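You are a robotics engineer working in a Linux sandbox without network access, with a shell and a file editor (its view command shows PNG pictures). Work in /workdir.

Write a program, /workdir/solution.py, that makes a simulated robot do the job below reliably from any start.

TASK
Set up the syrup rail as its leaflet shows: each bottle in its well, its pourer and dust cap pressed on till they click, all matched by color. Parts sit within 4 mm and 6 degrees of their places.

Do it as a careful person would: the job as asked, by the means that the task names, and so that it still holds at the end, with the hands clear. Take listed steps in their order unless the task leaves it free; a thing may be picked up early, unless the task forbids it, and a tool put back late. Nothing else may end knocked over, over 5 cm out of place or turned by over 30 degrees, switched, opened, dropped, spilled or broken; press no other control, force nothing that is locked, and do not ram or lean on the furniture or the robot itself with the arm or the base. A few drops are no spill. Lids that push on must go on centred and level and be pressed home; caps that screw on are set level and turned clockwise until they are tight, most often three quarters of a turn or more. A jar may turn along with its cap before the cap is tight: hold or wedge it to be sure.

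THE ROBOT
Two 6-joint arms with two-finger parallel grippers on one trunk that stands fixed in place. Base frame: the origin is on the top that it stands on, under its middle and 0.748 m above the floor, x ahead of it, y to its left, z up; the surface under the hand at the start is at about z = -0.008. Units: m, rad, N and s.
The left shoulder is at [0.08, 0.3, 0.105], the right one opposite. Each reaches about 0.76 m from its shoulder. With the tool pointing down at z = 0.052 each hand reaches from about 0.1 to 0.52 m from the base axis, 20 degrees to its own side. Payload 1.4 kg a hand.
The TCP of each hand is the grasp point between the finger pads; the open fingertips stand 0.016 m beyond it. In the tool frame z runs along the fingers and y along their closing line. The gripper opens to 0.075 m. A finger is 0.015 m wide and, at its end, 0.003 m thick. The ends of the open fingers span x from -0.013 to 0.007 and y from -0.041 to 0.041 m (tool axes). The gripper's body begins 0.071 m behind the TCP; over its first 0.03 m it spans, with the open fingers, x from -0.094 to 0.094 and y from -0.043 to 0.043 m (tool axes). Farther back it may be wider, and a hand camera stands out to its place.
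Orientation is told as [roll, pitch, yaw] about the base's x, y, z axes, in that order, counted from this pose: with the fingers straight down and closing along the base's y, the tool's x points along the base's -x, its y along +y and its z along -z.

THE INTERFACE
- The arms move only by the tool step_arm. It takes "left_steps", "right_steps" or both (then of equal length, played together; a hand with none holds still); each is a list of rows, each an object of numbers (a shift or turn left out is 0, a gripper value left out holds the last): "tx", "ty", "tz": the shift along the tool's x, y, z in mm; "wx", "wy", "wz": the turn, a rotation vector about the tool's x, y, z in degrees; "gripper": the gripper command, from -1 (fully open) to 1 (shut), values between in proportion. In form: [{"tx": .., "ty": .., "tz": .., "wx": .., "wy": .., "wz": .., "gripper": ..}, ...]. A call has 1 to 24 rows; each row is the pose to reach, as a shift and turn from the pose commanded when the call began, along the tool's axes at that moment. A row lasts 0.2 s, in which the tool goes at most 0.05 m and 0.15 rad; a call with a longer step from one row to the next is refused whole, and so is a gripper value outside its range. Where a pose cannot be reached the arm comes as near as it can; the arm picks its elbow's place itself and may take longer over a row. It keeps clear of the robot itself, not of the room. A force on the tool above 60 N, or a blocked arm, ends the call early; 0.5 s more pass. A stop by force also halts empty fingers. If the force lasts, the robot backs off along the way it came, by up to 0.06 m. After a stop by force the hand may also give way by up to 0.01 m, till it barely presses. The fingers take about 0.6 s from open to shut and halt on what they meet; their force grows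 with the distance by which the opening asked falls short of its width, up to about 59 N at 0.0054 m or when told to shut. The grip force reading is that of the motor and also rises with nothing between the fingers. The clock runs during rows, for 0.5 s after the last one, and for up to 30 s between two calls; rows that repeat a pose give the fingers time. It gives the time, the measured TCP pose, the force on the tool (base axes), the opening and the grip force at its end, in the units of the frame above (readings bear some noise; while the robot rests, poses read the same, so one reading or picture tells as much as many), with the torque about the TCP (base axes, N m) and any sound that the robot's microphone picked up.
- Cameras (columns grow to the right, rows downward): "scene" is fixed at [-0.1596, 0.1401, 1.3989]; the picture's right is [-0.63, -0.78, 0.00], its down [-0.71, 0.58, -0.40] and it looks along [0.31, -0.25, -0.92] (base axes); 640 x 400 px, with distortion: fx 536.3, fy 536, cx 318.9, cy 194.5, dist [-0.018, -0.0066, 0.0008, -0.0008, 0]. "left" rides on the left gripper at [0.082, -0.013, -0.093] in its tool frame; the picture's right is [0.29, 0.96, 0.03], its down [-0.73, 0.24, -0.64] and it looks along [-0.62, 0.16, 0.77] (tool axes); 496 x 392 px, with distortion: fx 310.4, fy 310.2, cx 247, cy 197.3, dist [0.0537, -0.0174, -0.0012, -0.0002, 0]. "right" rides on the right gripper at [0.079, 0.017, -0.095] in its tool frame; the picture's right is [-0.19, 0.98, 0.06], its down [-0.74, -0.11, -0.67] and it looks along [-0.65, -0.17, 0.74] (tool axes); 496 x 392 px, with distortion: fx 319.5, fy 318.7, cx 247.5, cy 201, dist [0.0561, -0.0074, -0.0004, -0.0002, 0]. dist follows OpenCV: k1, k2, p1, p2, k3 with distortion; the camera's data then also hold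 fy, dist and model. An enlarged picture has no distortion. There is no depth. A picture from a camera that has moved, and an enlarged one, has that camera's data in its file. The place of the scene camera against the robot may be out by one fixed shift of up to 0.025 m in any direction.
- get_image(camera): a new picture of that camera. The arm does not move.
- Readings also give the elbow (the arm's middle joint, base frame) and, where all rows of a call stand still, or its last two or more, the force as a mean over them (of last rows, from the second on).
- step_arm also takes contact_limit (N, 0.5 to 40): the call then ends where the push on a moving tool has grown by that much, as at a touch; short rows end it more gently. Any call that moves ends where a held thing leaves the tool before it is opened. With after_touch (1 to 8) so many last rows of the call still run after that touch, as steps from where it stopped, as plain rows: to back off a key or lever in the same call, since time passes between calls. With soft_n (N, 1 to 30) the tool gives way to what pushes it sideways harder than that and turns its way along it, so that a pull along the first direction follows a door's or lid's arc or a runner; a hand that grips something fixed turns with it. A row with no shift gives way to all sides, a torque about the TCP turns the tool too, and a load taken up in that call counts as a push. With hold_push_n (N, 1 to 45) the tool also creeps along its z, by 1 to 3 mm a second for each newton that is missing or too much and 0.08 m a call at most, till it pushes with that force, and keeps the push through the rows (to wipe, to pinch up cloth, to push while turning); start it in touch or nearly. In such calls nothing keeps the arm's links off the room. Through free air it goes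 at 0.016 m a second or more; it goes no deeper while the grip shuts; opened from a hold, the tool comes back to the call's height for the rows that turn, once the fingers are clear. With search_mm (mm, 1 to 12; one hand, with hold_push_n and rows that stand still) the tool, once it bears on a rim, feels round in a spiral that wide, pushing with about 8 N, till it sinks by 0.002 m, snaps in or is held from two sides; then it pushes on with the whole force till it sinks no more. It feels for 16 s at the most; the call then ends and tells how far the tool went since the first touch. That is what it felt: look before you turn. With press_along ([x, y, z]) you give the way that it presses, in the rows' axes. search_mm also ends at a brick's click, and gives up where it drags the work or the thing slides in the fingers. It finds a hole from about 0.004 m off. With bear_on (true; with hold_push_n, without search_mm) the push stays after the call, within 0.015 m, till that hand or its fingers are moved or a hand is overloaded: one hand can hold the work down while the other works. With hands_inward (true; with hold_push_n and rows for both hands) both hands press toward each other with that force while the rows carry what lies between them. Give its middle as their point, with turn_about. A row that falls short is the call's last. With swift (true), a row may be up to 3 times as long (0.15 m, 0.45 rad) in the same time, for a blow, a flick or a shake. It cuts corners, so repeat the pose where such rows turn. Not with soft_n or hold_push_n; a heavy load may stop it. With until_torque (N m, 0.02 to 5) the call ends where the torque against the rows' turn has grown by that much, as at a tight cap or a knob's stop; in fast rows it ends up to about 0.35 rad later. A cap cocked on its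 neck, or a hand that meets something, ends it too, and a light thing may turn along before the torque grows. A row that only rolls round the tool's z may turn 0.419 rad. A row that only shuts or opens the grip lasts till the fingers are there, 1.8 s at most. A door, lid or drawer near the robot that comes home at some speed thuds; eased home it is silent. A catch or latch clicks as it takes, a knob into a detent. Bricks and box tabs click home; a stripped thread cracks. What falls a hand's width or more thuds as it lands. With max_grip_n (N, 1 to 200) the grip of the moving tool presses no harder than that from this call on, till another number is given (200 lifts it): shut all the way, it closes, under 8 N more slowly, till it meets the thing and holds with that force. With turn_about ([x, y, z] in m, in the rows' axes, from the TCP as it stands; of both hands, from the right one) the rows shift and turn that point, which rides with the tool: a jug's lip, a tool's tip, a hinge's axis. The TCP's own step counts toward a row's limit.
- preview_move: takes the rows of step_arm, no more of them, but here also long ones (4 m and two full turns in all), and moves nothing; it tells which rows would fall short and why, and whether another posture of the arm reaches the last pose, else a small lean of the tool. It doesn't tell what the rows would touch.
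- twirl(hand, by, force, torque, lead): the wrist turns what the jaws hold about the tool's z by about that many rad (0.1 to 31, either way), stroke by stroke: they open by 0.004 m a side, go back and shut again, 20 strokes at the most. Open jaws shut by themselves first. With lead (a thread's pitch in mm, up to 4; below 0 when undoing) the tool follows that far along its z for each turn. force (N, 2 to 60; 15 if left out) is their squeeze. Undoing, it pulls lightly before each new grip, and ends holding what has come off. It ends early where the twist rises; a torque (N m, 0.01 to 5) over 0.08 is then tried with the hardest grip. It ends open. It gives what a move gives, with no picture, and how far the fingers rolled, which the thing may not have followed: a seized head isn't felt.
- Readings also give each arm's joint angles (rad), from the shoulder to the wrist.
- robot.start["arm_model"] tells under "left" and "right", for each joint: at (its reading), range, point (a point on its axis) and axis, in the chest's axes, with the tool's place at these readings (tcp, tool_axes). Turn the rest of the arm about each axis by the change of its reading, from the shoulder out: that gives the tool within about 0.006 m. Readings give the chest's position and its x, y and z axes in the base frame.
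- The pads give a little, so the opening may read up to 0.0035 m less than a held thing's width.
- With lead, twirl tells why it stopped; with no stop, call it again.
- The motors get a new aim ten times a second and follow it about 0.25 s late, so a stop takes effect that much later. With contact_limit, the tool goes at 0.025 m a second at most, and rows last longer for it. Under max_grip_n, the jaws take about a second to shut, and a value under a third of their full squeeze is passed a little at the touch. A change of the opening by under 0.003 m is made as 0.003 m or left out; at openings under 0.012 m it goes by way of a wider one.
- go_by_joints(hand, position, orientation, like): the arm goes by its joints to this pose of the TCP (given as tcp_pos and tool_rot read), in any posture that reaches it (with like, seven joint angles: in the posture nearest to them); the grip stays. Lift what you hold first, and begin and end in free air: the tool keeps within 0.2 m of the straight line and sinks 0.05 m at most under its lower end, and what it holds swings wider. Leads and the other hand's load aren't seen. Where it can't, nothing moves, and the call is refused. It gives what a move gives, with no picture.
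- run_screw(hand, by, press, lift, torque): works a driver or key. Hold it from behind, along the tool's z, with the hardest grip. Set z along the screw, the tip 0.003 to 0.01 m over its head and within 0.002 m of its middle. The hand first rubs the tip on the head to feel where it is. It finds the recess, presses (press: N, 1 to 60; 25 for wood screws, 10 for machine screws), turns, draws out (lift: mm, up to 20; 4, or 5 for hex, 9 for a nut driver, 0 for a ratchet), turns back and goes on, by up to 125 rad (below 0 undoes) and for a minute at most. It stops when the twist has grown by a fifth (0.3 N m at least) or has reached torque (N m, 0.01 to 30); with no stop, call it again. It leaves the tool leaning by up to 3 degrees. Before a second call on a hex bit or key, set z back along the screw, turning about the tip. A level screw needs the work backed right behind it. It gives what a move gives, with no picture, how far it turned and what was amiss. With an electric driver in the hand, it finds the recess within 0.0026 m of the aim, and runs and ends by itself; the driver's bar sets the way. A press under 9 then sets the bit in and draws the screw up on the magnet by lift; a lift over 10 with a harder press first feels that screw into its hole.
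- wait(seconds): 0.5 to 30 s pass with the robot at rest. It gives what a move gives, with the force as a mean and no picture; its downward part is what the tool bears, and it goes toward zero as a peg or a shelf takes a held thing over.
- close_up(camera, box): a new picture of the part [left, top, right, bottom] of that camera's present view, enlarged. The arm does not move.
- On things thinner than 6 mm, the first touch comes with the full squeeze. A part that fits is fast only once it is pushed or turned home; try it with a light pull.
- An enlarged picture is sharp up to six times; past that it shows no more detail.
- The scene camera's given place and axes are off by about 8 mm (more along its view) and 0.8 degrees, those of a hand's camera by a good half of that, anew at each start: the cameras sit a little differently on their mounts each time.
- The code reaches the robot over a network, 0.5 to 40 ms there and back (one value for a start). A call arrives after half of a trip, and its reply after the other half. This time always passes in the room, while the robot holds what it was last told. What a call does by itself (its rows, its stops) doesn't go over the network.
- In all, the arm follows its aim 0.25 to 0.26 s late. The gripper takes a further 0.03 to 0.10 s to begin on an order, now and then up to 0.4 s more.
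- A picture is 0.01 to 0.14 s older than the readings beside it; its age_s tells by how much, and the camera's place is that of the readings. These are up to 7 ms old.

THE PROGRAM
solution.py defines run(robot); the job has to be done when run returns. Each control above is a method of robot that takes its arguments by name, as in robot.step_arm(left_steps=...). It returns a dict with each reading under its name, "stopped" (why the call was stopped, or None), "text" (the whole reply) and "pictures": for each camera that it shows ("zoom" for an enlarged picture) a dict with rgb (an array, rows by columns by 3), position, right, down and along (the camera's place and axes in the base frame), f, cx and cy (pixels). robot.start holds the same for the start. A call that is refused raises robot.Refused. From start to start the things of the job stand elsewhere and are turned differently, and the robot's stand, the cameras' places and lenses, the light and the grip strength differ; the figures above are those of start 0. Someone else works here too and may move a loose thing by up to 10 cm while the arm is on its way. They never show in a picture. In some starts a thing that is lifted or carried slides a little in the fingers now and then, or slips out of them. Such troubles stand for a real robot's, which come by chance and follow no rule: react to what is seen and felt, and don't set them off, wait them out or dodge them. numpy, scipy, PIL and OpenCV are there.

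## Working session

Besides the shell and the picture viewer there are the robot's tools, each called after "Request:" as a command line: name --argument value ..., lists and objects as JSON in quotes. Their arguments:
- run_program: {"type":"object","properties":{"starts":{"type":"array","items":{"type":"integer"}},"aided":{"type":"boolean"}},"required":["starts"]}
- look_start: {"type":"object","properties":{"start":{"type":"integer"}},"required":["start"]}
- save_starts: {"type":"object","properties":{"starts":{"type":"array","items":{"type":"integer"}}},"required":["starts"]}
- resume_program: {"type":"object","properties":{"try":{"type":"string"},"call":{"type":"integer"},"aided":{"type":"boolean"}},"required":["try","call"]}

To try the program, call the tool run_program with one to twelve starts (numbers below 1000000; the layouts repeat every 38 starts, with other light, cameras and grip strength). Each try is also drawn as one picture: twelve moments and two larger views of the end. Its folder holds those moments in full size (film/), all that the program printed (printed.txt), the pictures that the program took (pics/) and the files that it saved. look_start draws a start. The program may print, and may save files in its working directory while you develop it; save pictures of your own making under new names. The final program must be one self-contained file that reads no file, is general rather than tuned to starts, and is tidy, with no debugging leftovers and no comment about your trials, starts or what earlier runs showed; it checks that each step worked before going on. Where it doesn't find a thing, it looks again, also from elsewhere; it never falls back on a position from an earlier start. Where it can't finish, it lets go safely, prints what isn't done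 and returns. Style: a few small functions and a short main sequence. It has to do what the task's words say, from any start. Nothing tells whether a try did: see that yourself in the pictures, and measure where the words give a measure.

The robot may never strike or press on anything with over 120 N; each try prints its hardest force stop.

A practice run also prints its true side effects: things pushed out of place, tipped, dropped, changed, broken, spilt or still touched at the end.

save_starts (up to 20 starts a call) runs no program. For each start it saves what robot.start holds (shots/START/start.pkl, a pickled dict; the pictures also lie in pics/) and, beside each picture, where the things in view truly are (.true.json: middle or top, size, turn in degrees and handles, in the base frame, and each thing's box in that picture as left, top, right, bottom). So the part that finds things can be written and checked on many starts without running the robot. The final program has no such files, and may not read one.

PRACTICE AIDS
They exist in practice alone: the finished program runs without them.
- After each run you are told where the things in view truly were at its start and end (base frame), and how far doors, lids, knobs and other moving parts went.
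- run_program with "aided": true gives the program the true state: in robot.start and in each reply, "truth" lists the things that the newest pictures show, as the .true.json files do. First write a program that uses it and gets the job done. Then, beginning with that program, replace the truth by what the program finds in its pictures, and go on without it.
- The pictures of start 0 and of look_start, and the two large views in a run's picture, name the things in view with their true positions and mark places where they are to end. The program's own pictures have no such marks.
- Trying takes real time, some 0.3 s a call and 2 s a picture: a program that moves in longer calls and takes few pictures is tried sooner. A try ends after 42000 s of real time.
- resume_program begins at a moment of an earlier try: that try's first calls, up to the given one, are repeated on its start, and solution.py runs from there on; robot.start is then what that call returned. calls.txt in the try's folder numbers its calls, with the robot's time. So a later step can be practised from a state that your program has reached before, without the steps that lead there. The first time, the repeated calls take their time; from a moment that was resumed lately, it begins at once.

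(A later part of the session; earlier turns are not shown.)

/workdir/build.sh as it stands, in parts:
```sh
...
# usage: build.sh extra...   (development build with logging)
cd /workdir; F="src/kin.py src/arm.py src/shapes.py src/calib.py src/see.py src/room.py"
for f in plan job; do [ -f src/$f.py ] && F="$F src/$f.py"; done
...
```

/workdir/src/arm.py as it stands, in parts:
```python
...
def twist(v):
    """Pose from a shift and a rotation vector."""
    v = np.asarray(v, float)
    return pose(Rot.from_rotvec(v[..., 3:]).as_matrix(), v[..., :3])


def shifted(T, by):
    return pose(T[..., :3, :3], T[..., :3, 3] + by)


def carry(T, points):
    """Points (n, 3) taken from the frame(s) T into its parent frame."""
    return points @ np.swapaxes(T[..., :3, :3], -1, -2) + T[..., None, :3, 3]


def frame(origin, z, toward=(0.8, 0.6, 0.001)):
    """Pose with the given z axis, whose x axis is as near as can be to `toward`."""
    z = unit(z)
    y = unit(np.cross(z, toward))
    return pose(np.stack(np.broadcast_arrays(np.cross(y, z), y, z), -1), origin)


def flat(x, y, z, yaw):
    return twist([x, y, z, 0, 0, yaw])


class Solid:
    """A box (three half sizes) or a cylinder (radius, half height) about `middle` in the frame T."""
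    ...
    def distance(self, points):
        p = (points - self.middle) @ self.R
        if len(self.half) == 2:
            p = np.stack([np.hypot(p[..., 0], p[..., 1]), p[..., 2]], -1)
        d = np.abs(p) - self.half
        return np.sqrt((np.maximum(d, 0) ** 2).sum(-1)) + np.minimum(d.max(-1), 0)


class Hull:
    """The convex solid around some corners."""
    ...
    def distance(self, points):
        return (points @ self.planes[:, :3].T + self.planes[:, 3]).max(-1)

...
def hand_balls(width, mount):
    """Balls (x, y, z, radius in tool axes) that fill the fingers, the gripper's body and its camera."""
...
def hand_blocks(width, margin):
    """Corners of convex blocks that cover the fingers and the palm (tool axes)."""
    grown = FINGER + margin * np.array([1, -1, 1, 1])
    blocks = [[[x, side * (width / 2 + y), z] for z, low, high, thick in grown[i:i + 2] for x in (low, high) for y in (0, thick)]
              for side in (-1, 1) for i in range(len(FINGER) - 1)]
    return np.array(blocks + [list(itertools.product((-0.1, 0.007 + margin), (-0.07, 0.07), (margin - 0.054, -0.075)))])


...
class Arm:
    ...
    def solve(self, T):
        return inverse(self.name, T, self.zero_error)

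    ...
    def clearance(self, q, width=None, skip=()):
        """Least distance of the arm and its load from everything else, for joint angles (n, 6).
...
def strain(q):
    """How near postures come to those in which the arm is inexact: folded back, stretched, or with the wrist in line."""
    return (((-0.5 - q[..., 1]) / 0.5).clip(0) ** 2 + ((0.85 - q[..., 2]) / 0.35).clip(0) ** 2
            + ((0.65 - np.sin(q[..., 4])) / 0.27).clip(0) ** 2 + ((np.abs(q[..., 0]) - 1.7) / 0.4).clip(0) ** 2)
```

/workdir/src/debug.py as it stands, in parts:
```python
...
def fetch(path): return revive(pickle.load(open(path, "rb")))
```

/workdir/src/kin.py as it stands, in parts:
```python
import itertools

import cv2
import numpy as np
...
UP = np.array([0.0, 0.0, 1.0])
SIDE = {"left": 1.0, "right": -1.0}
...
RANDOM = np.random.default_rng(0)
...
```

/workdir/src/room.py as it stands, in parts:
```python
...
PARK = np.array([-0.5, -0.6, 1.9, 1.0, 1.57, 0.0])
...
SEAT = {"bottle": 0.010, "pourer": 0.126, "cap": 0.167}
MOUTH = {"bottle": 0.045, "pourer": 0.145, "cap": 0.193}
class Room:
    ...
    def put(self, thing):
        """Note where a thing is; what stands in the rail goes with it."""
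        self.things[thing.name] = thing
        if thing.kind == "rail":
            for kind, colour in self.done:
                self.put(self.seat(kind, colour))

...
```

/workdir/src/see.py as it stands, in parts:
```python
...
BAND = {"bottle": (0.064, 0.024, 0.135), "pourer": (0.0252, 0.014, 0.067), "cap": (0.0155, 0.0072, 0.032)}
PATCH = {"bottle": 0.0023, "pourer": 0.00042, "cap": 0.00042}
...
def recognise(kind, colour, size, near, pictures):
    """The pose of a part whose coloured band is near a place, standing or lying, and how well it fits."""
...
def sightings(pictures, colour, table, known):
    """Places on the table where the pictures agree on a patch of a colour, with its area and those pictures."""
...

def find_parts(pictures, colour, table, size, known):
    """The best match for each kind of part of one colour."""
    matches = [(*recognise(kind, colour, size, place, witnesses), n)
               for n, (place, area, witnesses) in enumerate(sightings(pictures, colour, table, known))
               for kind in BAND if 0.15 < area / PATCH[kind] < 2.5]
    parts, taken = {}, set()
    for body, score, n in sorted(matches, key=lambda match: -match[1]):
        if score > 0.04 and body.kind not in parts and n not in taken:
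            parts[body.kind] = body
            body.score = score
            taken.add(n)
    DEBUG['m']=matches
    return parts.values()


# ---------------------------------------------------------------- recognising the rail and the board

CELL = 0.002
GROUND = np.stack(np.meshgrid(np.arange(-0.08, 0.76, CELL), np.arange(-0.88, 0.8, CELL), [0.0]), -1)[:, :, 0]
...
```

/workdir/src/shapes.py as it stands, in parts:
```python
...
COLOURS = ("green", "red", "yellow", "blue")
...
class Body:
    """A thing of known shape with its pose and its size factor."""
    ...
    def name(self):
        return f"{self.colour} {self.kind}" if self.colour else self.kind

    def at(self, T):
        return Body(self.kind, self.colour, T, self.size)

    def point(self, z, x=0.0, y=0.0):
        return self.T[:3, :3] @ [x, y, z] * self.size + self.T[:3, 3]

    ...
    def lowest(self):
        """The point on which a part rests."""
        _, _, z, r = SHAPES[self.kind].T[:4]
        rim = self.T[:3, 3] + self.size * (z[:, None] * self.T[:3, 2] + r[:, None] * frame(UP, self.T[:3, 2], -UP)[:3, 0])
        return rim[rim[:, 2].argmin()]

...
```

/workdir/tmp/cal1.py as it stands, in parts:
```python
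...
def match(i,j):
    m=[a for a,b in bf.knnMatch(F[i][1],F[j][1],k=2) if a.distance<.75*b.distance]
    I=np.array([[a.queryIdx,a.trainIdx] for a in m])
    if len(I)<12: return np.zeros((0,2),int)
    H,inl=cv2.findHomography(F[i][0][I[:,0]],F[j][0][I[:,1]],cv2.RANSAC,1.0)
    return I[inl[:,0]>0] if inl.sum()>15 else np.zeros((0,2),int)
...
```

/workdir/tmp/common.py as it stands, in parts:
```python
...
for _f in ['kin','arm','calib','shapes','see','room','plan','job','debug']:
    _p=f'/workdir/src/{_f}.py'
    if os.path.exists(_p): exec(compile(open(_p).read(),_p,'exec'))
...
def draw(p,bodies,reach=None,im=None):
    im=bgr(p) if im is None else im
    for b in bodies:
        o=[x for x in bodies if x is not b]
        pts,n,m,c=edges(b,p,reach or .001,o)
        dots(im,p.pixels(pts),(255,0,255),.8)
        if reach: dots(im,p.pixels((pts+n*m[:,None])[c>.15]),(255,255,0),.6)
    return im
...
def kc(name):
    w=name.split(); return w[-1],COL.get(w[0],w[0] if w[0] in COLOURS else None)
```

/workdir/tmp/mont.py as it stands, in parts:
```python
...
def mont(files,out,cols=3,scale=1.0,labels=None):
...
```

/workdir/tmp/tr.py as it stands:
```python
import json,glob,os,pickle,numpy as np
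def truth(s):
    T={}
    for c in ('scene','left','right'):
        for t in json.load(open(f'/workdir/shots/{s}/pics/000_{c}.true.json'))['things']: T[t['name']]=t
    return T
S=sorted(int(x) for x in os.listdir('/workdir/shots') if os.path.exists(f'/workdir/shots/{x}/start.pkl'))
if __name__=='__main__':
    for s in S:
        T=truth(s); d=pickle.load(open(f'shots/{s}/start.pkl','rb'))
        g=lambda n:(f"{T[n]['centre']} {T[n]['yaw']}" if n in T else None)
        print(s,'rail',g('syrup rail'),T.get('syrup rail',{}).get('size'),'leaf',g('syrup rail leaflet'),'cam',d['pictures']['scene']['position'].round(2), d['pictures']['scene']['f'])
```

View /workdir/start0/pics/000_scene.png

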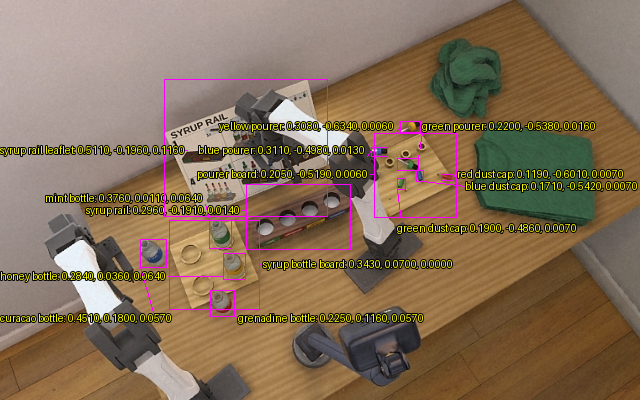

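```bash
cd /workdir && cat tmp/mont.py && cat > tmp/s4.py <<'E'
exec(open('/workdir/tmp/common.py').read())
r=fetch('runs/018_start17/room.pkl')
for n,t in r.truth.items(): print(n,t['centre'],t['tilt'],t['yaw'])
ims=[draw(p,[b for b in r.things.values()]) for p in r.pictures]
print(len(ims),ims[0].shape)
mont(ims[9:],'tmp/a.png',3,640)
E
python3 tmp/s4.py
```

```text
import sys,cv2,numpy as np
def mont(files,out,cols=3,scale=1.0,labels=None):
    ims=[cv2.imread(f) if isinstance(f,str) else f for f in files]
    h=max(i.shape[0] for i in ims);w=max(i.shape[1] for i in ims)
    rows=(len(ims)+cols-1)//cols
    M=np.zeros((rows*h,cols*w,3),np.uint8)
    for k,i in enumerate(ims):
        i=i.copy()
        l=labels[k] if labels else (files[k][-28:] if isinstance(files[k],str) else str(k))
        cv2.putText(i,l,(3,14),0,0.45,(0,0,0),3);cv2.putText(i,l,(3,14),0,0.45,(255,255,255),1)
        M[k//cols*h:k//cols*h+i.shape[0],k%cols*w:k%cols*w+i.shape[1]]=i
    if scale!=1: M=cv2.resize(M,None,fx=scale,fy=scale,interpolation=cv2.INTER_AREA if scale<1 else cv2.INTER_CUBIC)
    cv2.imwrite(out,M)
if __name__=='__main__':
    mont(sys.argv[4:],sys.argv[1],int(sys.argv[2]),float(sys.argv[3]))
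syrup rail [0.331, -0.167, 0.019] 0 -91.0
mint bottle [0.438, -0.092, 0.018] 91 -177.0
grenadine bottle [0.179, 0.168, 0.018] 91 -82.0
honey bottle [0.307, 0.042, 0.068] 0 -84.0
curacao bottle [0.533, 0.155, 0.02] 89 -89.0
green pourer [0.407, -0.575, 0.011] 90 122.0
green dust cap [0.218, -0.603, 0.012] 90 -3.0
red pourer [0.392, -0.402, 0.011] 90 -43.0
red dust cap [0.208, -0.45, 0.012] 90 29.0
yellow pourer [0.4, -0.652, 0.011] 90 173.0
yellow dust cap [0.215, -0.402, 0.012] 90 24.0
blue pourer [0.452, -0.465, 0.014] 73 168.0
blue dust cap [0.224, -0.558, 0.012] 90 53.0
pourer board [0.287, -0.509, 0.011] 0 -90.0
syrup rail leaflet [0.573, -0.288, 0.127] 0 -95.0
syrup bottle board [0.353, 0.089, 0.005] 0 -90.0
18 (388, 496, 3)Traceback (most recent call last):
  File "/workdir/tmp/s4.py", line 6, in <module>
    mont(ims[9:],'tmp/a.png',3,640)
    ~~~~^^^^^^^^^^^^^^^^^^^^^^^^^^^
  File "/workdir/tmp/mont.py", line 12, in mont
    if scale!=1: M=cv2.resize(M,None,fx=scale,fy=scale,interpolation=cv2.INTER_AREA if scale<1 else cv2.INTER_CUBIC)
                   ~~~~~~~~~~^^^^^^^^^^^^^^^^^^^^^^^^^^^^^^^^^^^^^^^^^^^^^^^^^^^^^^^^^^^^^^^^^^^^^^^^^^^^^^^^^^^^^^^
cv2.error: OpenCV(4.12.0) /io/opencv/modules/core/src/alloc.cpp:73: error: (-4:Insufficient memory) Failed to allocate 2128320921600 bytes in function 'OutOfMemoryError'
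```

```bash
cd /workdir && sed -i "s/,3,640)/,3,1.0)/" tmp/s4.py && python3 tmp/s4.py >/dev/null
```

```text
(no output)
```

View /workdir/tmp/a.png

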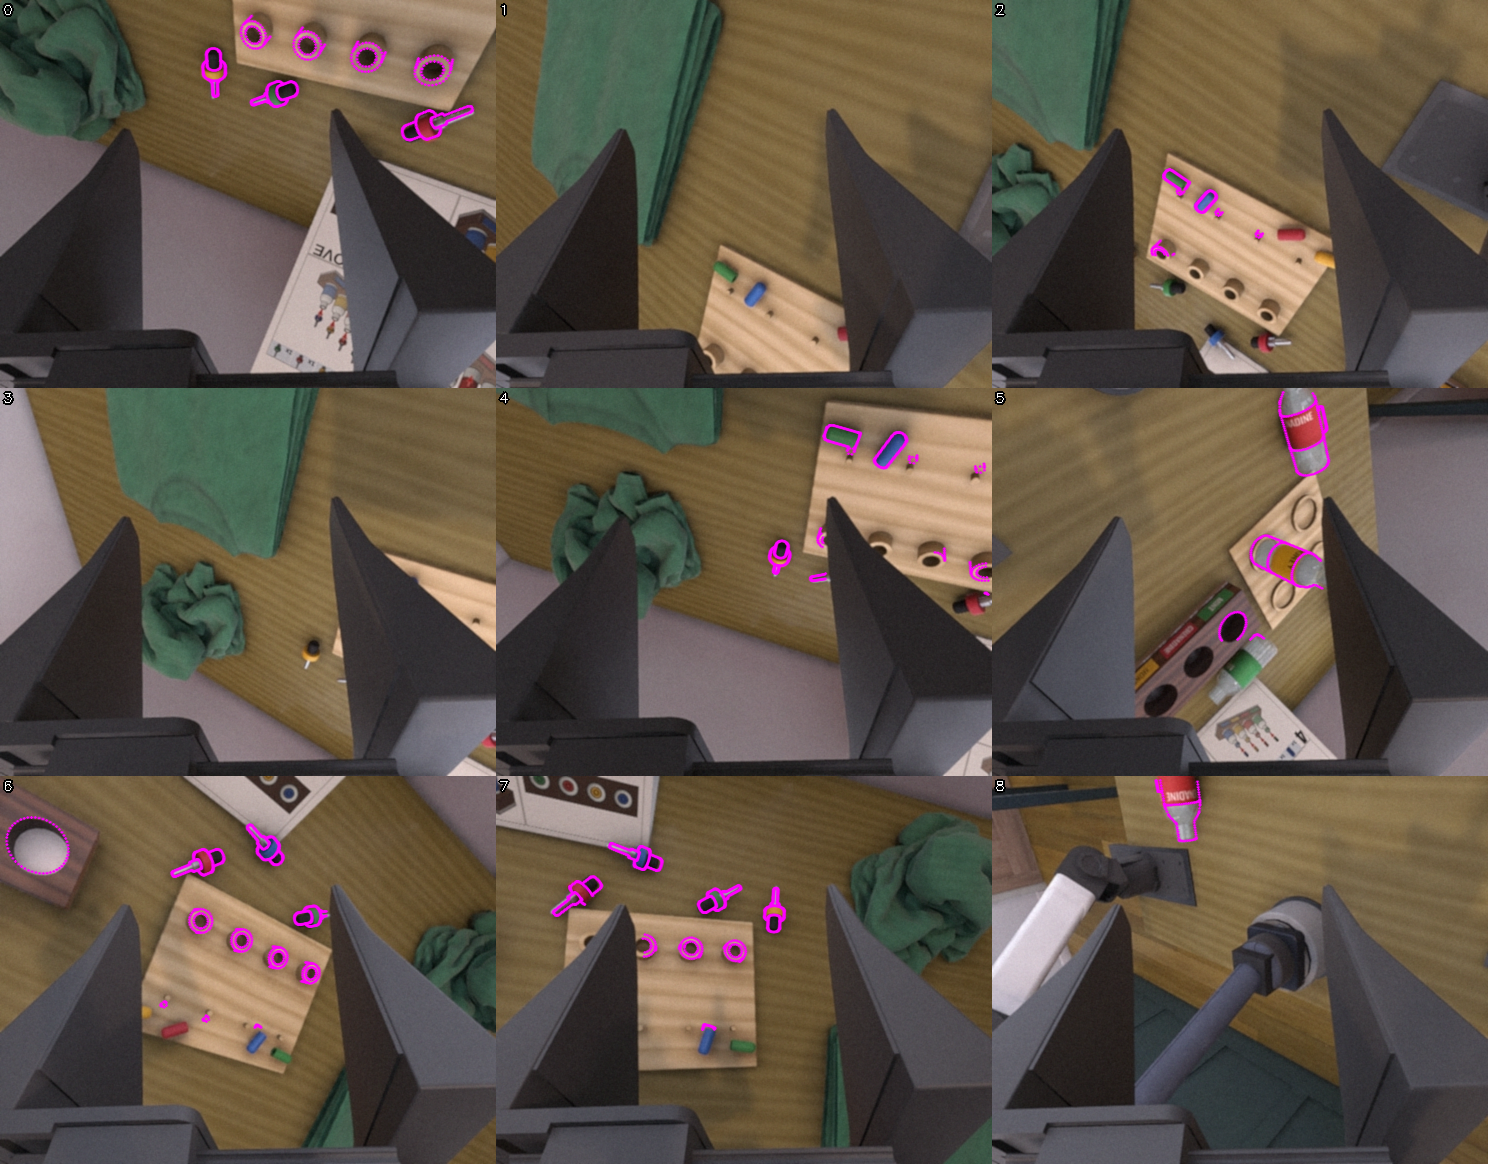

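```bash
cd /workdir && python3 - <<'E'
import re
def sub(f,a,b):
    s=open(f).read(); assert s.count(a)==1,(f,a,s.count(a)); open(f,'w').write(s.replace(a,b))
sub('src/arm.py',"(-0.1, 0.007 + margin), (-0.07, 0.07), (margin - 0.054, -0.075)","(-0.1, -0.003), (-0.07, 0.07), (-0.056, -0.075)")
sub('src/kin.py',"import itertools\n","import itertools\nfrom collections import namedtuple\n")
s=open('src/see.py').read()
a=s.index('def find_parts'); b=s.index('# ---------------------------------------------------------------- recognising the rail')
s=s[:a]+'''def find_parts(pictures, kinds, colour, table, size, known=()):
    """The best match for each of some kinds of part of one colour, no two in the same place."""
    matches = [recognise(kind, colour, size, place, witnesses)
               for place, area, witnesses in sightings(pictures, colour, table, known)
               for kind in kinds if 0.15 < area / PATCH[kind] < 2.5]
    parts = {}
    for body, score in sorted(matches, key=lambda match: -match[1] * BAND[match[0].kind][1] ** 0.7):
        band = body.point(BAND[body.kind][0])
        apart = all(solid.distance(band) > 0.006 for part in parts.values() for solid in part.solids())
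        if score > 0.05 and apart and body.kind not in parts:
            parts[body.kind] = body
            body.score = score
    return list(parts.values())


'''+s[b:]
open('src/see.py','w').write(s)
E
cat > tmp/ed.py <<'E'
def sub(f,a,b):
    f='/workdir/src/'+f+'.py'; s=open(f).read(); assert s.count(a)==1,(f,a,s.count(a)); open(f,'w').write(s.replace(a,b))
def fn(f,name,new):
    """replace a top-level function or a method"""
    import re
    f='/workdir/src/'+f+'.py'; s=open(f).read()
    m=re.search(r'^( *)def '+name+r'\(',s,re.M); ind=len(m.group(1))
    e=re.compile(r'\n+(?= {0,%d}\S)|\n*\Z'%ind).search(s,m.end())
    open(f,'w').write(s[:m.start()]+new.strip('\n')+s[e.start():])
E
cat > src/plan.py <<'E'


# ---------------------------------------------------------------- choosing grips

# Where the pads take a part: height on it, its width there, depth of its axis behind the fingertips, and how bad that is.
Hold = namedtuple("Hold", "height width depth cost")
HOLDS = {"bottle": (Hold(0.076, 0.048, 0.017, 0.0), Hold(0.084, 0.048, 0.010, 0.6), Hold(0.060, 0.048, 0.014, 0.4),
                    Hold(0.125, 0.025, 0.008, 2.0)),
         "pourer": (Hold(0.0295, 0.028, 0.009, 0.0), Hold(0.0285, 0.028, 0.005, 0.7)),
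         "cap": (Hold(0.018, 0.0144, 0.0055, 0.0), Hold(0.018, 0.0144, 0.004, 1.0))}
STAND_OFF = {"bottle": 0.06, "pourer": 0.045, "cap": 0.035}
PLAY = 0.006
# Angles between the fingers and the part's way down; above 0 the hand's camera is on the part's lower side.
TILTS = np.radians(np.arange(-110, 111, 5))
TURNS = twist(np.outer(np.radians(np.arange(0, 360, 10)), [0, 0, 0, 0, 0, 1]))
Move = namedtuple("Move", "cost arm hold start end goal")


def opening(part, hold):
    return hold.width * part.size + 2 * PLAY


def grips(part, hold):
    """The part's pose in the tool's frame for each tilt, and whether it then stays clear of the palm and the camera."""
    down = np.c_[np.sin(TILTS), 0 * TILTS, np.cos(TILTS)]
    pad = np.array([0.001, 0, 0.016]) - hold.depth * np.array([0.38, 0, 0.92])
    poses = frame(pad + hold.height * part.size * down, -down, [0, 1, 0])
    balls = hand_balls(opening(part, hold), frame([0.08, 0, -0.094], [-0.64, 0, 0.76]))
    return poses, np.array([min((s.distance(balls[:, :3]) - balls[:, 3]).min() for s in part.at(T).solids()) > 0.004 for T in poses])


def reach(arm, part, hold, lift):
    """For each tilt, the cost and the tool's pose of the best way to close in on a part and to lift it."""
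    held, fits = grips(part, hold)
    T = frame(part.T[:3, 3], part.T[:3, 2], [0.01, 0, 1]) @ TURNS @ np.linalg.inv(held)[:, None]
    back = -STAND_OFF[part.kind] * T[..., :3, 2]
    q, margin = arm.solve(shifted(T, np.stack([0 * back, 0.4 * back, back, 0 * back + lift * UP])))
    margin = margin.min(0)
    good = fits[:, None] & (margin > 0.04) & (np.ptp(q, axis=0).max(-1) < 0.7) & (np.abs(T[..., 2, 1]) < 0.55)
    gaps = np.full(q.shape[:3], -1.0)
    if good.any():
        gaps[:, good] = [arm.clearance(one[good], opening(part, hold), skip=(part.name,)) for one in q]
    cost = (((0.007 - gaps.min(0)) / 0.003).clip(0) ** 2 + ((0.02 - gaps[2:].min(0)) / 0.012).clip(0) ** 2 - 15 * gaps.min(0).clip(0, 0.02)
            + ((0.2 - margin) / 0.12).clip(0) ** 2 + strain(q).max(0) + (T[..., 2, 1] / 0.3) ** 2 + 0.3)
    cost[gaps.min(0) < -0.005] = np.inf
    return cost.min(1), T[np.arange(len(TILTS)), cost.argmin(1)]


def seating_cost(kind):
    """How ill each tilt suits aiming a part at its seat and pressing it in."""
    if kind == "bottle":
        return ((TILTS - 0.25) / 1.2) ** 2
    return np.where(TILTS > 0.3, ((TILTS - 0.8) / 0.6) ** 2, np.inf)


def options(room, part, seated=False):
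    """`reach` for each arm and hold."""
    lift = (MOUTH[part.kind] - SEAT[part.kind]) * part.size + 0.018 if seated else 0.04
    found = {(arm, hold): reach(arm, part, hold, lift) for arm in room.arms.values() for hold in HOLDS[part.kind]}
    return {key: (cost + seating_cost(part.kind) if seated else cost, T) for key, (cost, T) in found.items()}


def best_move(starts, ends, goal):
    """The cheapest grip that suits both ends of a move."""
    moves = []
    for (arm, hold), (cost, T) in starts.items():
        total = hold.cost + cost + ends[arm, hold][0]
        i = total.argmin()
        moves.append(Move(total[i], arm, hold, T[i], ends[arm, hold][1][i], goal))
    return min(moves, key=lambda move: move.cost)


def resting_places(room, part, arms, count):
    """The part set down on bare table, in places that these arms reach with ease, with its foot toward the last of them."""
    length = BAND[part.kind][2] * part.size
    spots, bare = GROUND[::5, ::5].reshape(-1, 3) + (room.table + 0.02) * UP, room.bare[::5, ::5].ravel()
    solids = [room.leaflet] + room.heaps + [s for name, t in room.things.items() if name != part.name for s in t.solids()]
    space = np.min([bare] + [solid.distance(spots) for solid in solids], 0) - length / 2
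    ways = [np.array([0.06, 0.3 * SIDE[arm.name]]) - spots[:, :2] for arm in arms]
    cost = sum(((np.linalg.norm(way, axis=1) - 0.31) / 0.1) ** 2 for way in ways) + ((0.04 - space) / 0.015).clip(0) ** 2
    for n in range(count):
        i = np.argmin(cost + RANDOM.uniform(0, 1, len(cost)))
        cost += np.linalg.norm(spots - spots[i], axis=1) < 0.04
        yaw = np.arctan2(-ways[-1][i, 1], -ways[-1][i, 0]) + RANDOM.uniform(-1.5, 1.5)
        axis = UP if part.kind == "bottle" and n % 2 else np.array([np.cos(yaw), np.sin(yaw), 0])
        laid = part.at(frame(spots[i] - axis * length / 2, axis))
        tight = ((0.03 - space[i] - 0.3 * length * axis[2]) / 0.012).clip(0) ** 2
        yield laid.at(shifted(laid.T, (room.table - laid.lowest()[2]) * UP)), tight


def plan(room, part):
    """The next move of a part: to its seat, or else to a place where it can be taken better."""
    seat = room.seat(part.kind, part.colour)
    starts, ends = options(room, part), options(room, seat, seated=True)
    moves = [best_move(starts, ends, None)]
    arms = [min(side, key=lambda key: side[key][0].min())[0] for side in (starts, ends)]
    least = sum(min(cost.min() + hold.cost for (_, hold), (cost, _) in side.items()) for side in (starts, ends))
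    if moves[0].cost > least + 4:
        for laid, tight in resting_places(room, part, arms, 10):
            between = options(room, laid)
            first = best_move(starts, between, laid)
            moves.append(first._replace(cost=first.cost + best_move(between, ends, None).cost + tight + 1))
    return min(moves, key=lambda move: move.cost)
E
cat > tmp/p1.py <<'E'
exec(open('/workdir/tmp/common.py').read())
from tr import truth,S
import collections
r=fetch('runs/018_start17/room.pkl')
def layout(s,rng):
    T=truth(s)
    if 'syrup rail' not in T: return None
    t=T['syrup rail']; size=t['size'][0]/.29; r.things={}; r.done=set(); r.heaps=[]; r.order=list(COLOURS)
    r.table=t['centre'][2]-.0225*size
    r.put(Body('rail',None,flat(*t['centre'][:2],r.table,np.radians(t['yaw'])),size))
    if 'pourer board' in T:
        t=T['pourer board']; r.put(Body('board',None,flat(*t['centre'][:2],r.table-.002,np.radians(t['yaw'])),size))
    L=T['syrup rail leaflet']; FL=flat(*L['centre'][:2],r.table,np.radians(L['yaw'])); w,dp,h=L['size']
    r.leaflet=Hull(carry(FL,np.array([[x*w/2,y,z] for x in(-1,1) for y,z in((-dp/2,-.01),(dp/2,-.01),(dp/2,h),(dp/2-.04,h))])))
    free=(GROUND[...,0]>.1)&(GROUND[...,1]<.33)&(GROUND[...,1]>-.7)
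    if 'syrup bottle board' in T:
        t=T['syrup bottle board']; free&=Solid(flat(*t['centre'][:2],0,np.radians(t['yaw'])),[0,0,0],[.1*size,.1*size,1]).distance(GROUND)>0
    r.bare=cv2.distanceTransform(free.astype(np.uint8),cv2.DIST_L2,3)*CELL
    for n,t in T.items():
        k,c=kc(n)
        if k in BAND and c:
            a=np.radians(t['yaw']+90+180*rng.integers(2)); ti=np.radians(t['tilt']); ax=np.array([np.sin(ti)*np.cos(a),np.sin(ti)*np.sin(a),np.cos(ti)])
            r.put(Body(k,c,frame(t['centre']-ax*BAND[k][2]*size/2,ax),size))
    for a in r.arms.values(): a.zero_error=np.zeros(6); a.reading=a.command=PARK
    return r
if __name__=='__main__':
  for s in (S if len(sys.argv)<2 else map(int,sys.argv[1].split(','))):
    if not layout(s,np.random.default_rng(s)): continue
    out=[];t0=time.time()
    for k in BAND:
        for c in COLOURS:
            n=f'{c} {k}'; o=''
            if n in r.things:
                for i in range(3):
                    m=plan(r,r.things[n]); G=np.linalg.inv(m.start)@r.things[n].T
                    o+=f'{m.arm.name[0]}{m.cost:.0f}'+(f'/{np.degrees(np.arctan2(-G[0,2],-G[2,2])):.0f}' if m.goal is None else '>')
                    if m.goal is None or m.cost==np.inf: break
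                    r.put(m.goal)
            else: o='(%.0f)'%min(c.min() for c,_ in options(r,r.seat(k,c),True).values())
            out.append(o); r.done.add((k,c)); r.put(r.seat(k,c))
        out.append('|')
    print(s,*out,'%.0fs'%(time.time()-t0),flush=True)
E
python3 tmp/p1.py 0,1,2,3,4,5
```

```text
0 r0/35 r0/35 r0/35 r0/50 | r7/70 (0) r2>l0/55 r4/65 | r3/70 r3/60 (0) r5/65 | 10sTraceback (most recent call last):
  File "/workdir/tmp/p1.py", line 28, in <module>
    if not layout(s,np.random.default_rng(s)): continue
           ~~~~~~^^^^^^^^^^^^^^^^^^^^^^^^^^^^
  File "/workdir/tmp/p1.py", line 13, in layout
    L=T['syrup rail leaflet']; FL=flat(*L['centre'][:2],r.table,np.radians(L['yaw'])); w,dp,h=L['size']
      ~^^^^^^^^^^^^^^^^^^^^^^
KeyError: 'syrup rail leaflet'
```

```bash
cd /workdir && sed -i "s/L=T\['syrup rail leaflet'\];/L=T.get('syrup rail leaflet',dict(centre=[.56,0],yaw=-90,size=[.34,.15,.25]));/" tmp/p1.py && python3 -c "
import sys; sys.path.insert(0,'tmp'); from tr import S; print(','.join(map(str,S[::2]))); print(','.join(map(str,S[1::2])))" > tmp/o1.txt && (python3 tmp/p1.py $(head -1 tmp/o1.txt) & python3 tmp/p1.py $(tail -1 tmp/o1.txt); wait) | sort -n
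```

```text
0 r0/35 r0/35 r0/35 r0/50 | r7/70 (0) r2>l0/55 r4/65 | r3/70 r3/60 (0) r5/65 | 10s
1 l0/35 r0/40 (0) r1/45 | r3>l1/55 r5/55 r3>r0/55 r2>r1/65 | r4/60 r6/50 r6>r2/60 r3/65 | 16s
2 l0/45 l1/20 l1/15 l1/20 | r4/90 r0/45 r2/90 r0/45 | r4/65 r6/90 r4/90 r5>r2/60 | 12s
3 l0/35 l3/80 r0/35 r0/60 | r0/45 r2>r1/60 r4/80 r8/70 | r3/75 r7>r2/55 r5>r2/70 r3/75 | 17s
4 r0/55 l1/25 r0/55 r0/55 | r4>l2/95 r14/80 r2/75 r10/65 | r3/60 r2/70 r5>r2/70 r2/65 | 13s
5 l0/35 l1/40 l1/50 l3/65 | r1/65 r2/95 r1/55 r1/75 | l0/45 r5>r2/55 r8>r2/55 r2/55 | 14s
6 r0/55 l1/65 r0/55 l0/55 | r3/85 r3/85 r4/65 r3>r0/55 | r4/55 (0) r4/90 r4/60 | 9s
7 l0/50 l0/50 l1/65 linf/-110 | r0/45 r0/55 r0/50 r0/45 | r6/60 r8/75 r5>r2/60 r0/45 | 12s
8 (0) l1/25 r0/50 r0/50 | r0/45 r2/65 linf/-110 r2>r1/55 | r5>l2/90 r3/55 r5>r2/55 r5/70 | 15s
9 l0/50 l1/50 l0/50 l6>l2/70 | r10>l0/55 r2>l1/70 r17>l0/55 r2/65 | r4>l2/55 r4/65 r8/65 r2/65 | 20s
10 l0/35 l10>l1/-50 r0/35 l3/70 | r1/65 r1/65 r0/45 r2/70 | r4>r2/55 r4>l2/60 r2/65 r3/55 | 17s
11 l0/50 r0/50 (0) r0/50 | r17>l0/55 r19>r3/65 r4>l1/65 r2/75 | r9/60 r8>l5/70 r11>r2/60 r3/55 | 17s
12 l0/50 r0/50 r1/55 l4/80 | r2/75 r0/45 r6>l1/65 r2>l1/60 | r7>l2/55 r4/60 r7>r2/65 r0/45 | 16s
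13 l0/35 l1/55 l0/35 l0/35 | r2/90 r5>r1/65 (0) r8/85 | r4/95 r8/90 r6/60 r5/80 | 10s
14 l0/35 l0/35 l1/70 l0/35 | r14>l1/60 r2/60 r0/45 r6/70 | l9>l2/55 r2/55 r6/60 r6>r2/60 | 16s
15 r4/80 l1/55 r0/40 l1/50 | r3>r0/55 r3>r1/65 r2/70 r0/40 | r7>r3/80 r3/75 l17/55 r4/70 | 15s
16 l1/-35 r6>l1/55 r0/45 l3/60 | r0/45 r6/60 r20>l1/80 r8>r1/55 | r3/75 r4>l2/70 r3/65 r6>r2/60 | 22s
17 l2/-45 r2/65 r0/35 linf/-110 | r1/75 r2/75 r3>r1/65 r1/50 | r4/85 r6>r2/60 r6/50 r6>l2/80 | 16s
19 l1/15 l1/-45 l1/15 l1/15 | linf/-110 r17/90 r2/40 l0/45 | r2/60 r5/80 r3/75 r3/75 | 8s
20 r0/55 l0/55 r3/-65 l0/55 | r11>r1/60 r1/35 r15/45 r14/90 | r3/65 r3/50 r6>r2/65 r3/75 | 12s
21 l0/35 r1/65 l0/35 l0/35 | r1/75 r2/65 r2/60 r0/45 | r3/70 r4/50 r6/80 r4/75 | 9s
22 l0/50 l1/20 r0/50 l3/60 | r2/85 r3/85 r2/90 r0/45 | r1/70 r2/75 r0/50 r1/80 | 8s
23 l3>r2/80 l3/65 l1/20 l1/20 | r17/100 r3/100 linf/-110 r0/45 | r2/65 r2/65 r5/100 r4>r2/55 | 14s
24 l0/30 r0/30 r0/30 r1/65 | r0/45 r3>r0/55 r4/75 r6/95 | r9>r2/65 r4/80 r2/55 r4/75 | 13s
25 l0/50 l1/15 l1/15 (0) | r9/85 r2>r1/60 r0/45 r0/45 | r4>r2/55 r2/75 r2/85 r2/70 | 12s
27 r0/35 l0/35 l0/35 l0/55 | r5/80 r3/70 r4/85 r1/65 | r3/65 r3/50 r7>r2/65 r2/60 | 11s
28 l0/35 r0/45 r1/45 l1/55 | r3>r1/55 r3>l1/80 r3>l1/65 r3/75 | r6>r2/55 r4/70 r2/60 r5>r2/55 | 20s
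29 l0/55 r0/55 l1/20 l8>r2>l1/-45 | r5/95 r1/40 r6/80 r18/85 | r3/70 r3/65 r4>r2/55 r3/70 | 21s
30 l0/55 r1/65 l3/65 r0/55 | r14>r1/65 linf/-110 r4/85 r5/85 | (0) r8>l2/65 r4/70 r3/55 | 12s
31 l0/35 r3>l1/-45 l2>l1/50 (0) | r3>l1/70 r3/85 r15>l3/90 r3>l0/55 | r6/70 r0/45 r9/65 (0) | 25s
33 l0/35 (0) r1/65 r0/55 | r2/75 r4/60 r2>l1/65 r7/75 | r3/65 r0/45 r1/65 r3/80 | 11s
34 r0/55 r0/55 r0/55 l3/90 | r4/80 r11/85 r0/55 r2>l1/65 | r2/65 r5/90 r2/65 r4/75 | 10s
35 r1/55 r0/55 r0/55 r0/55 | linf/-110 r2/75 r6>r1/65 r8>r0/55 | r3/75 r3/65 r4/80 r0/45 | 12s
36 l0/50 r0/50 r0/50 r2/-40 | r0/45 r5>l4/95 r11>l2/95 r4>r2/60 | r3/65 r3/70 (0) r2/60 | 15s
37 l0/35 l4/85 r0/35 linf/-110 | r3>r0/55 r3/70 r1/55 r4/70 | r5/75 r6>r3/60 r3/60 r4/65 | 11s
```

```bash
cd /workdir && df -h . | tail -1 && du -sh runs && ls runs/018_start17 runs/018_start17/pics | head -20 && tail -3 runs/018_start17/calls.txt | cut -c1-200
```

```text
/dev/vda        252G  3.0G   79G   4% /
1.5G	runs
runs/018_start17:
calls.txt
film
film.png
pics
printed.txt
room.pkl
solution.py

runs/018_start17/pics:
000_left.json
000_left.png
000_right.json
000_right.png
000_scene.json
000_scene.png
011_zoom.json
011_zoom.png
014_zoom.json
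014_zoom.png
184 246.2 s get_image
185 246.2 s get_image
186 246.2 s get_image
```

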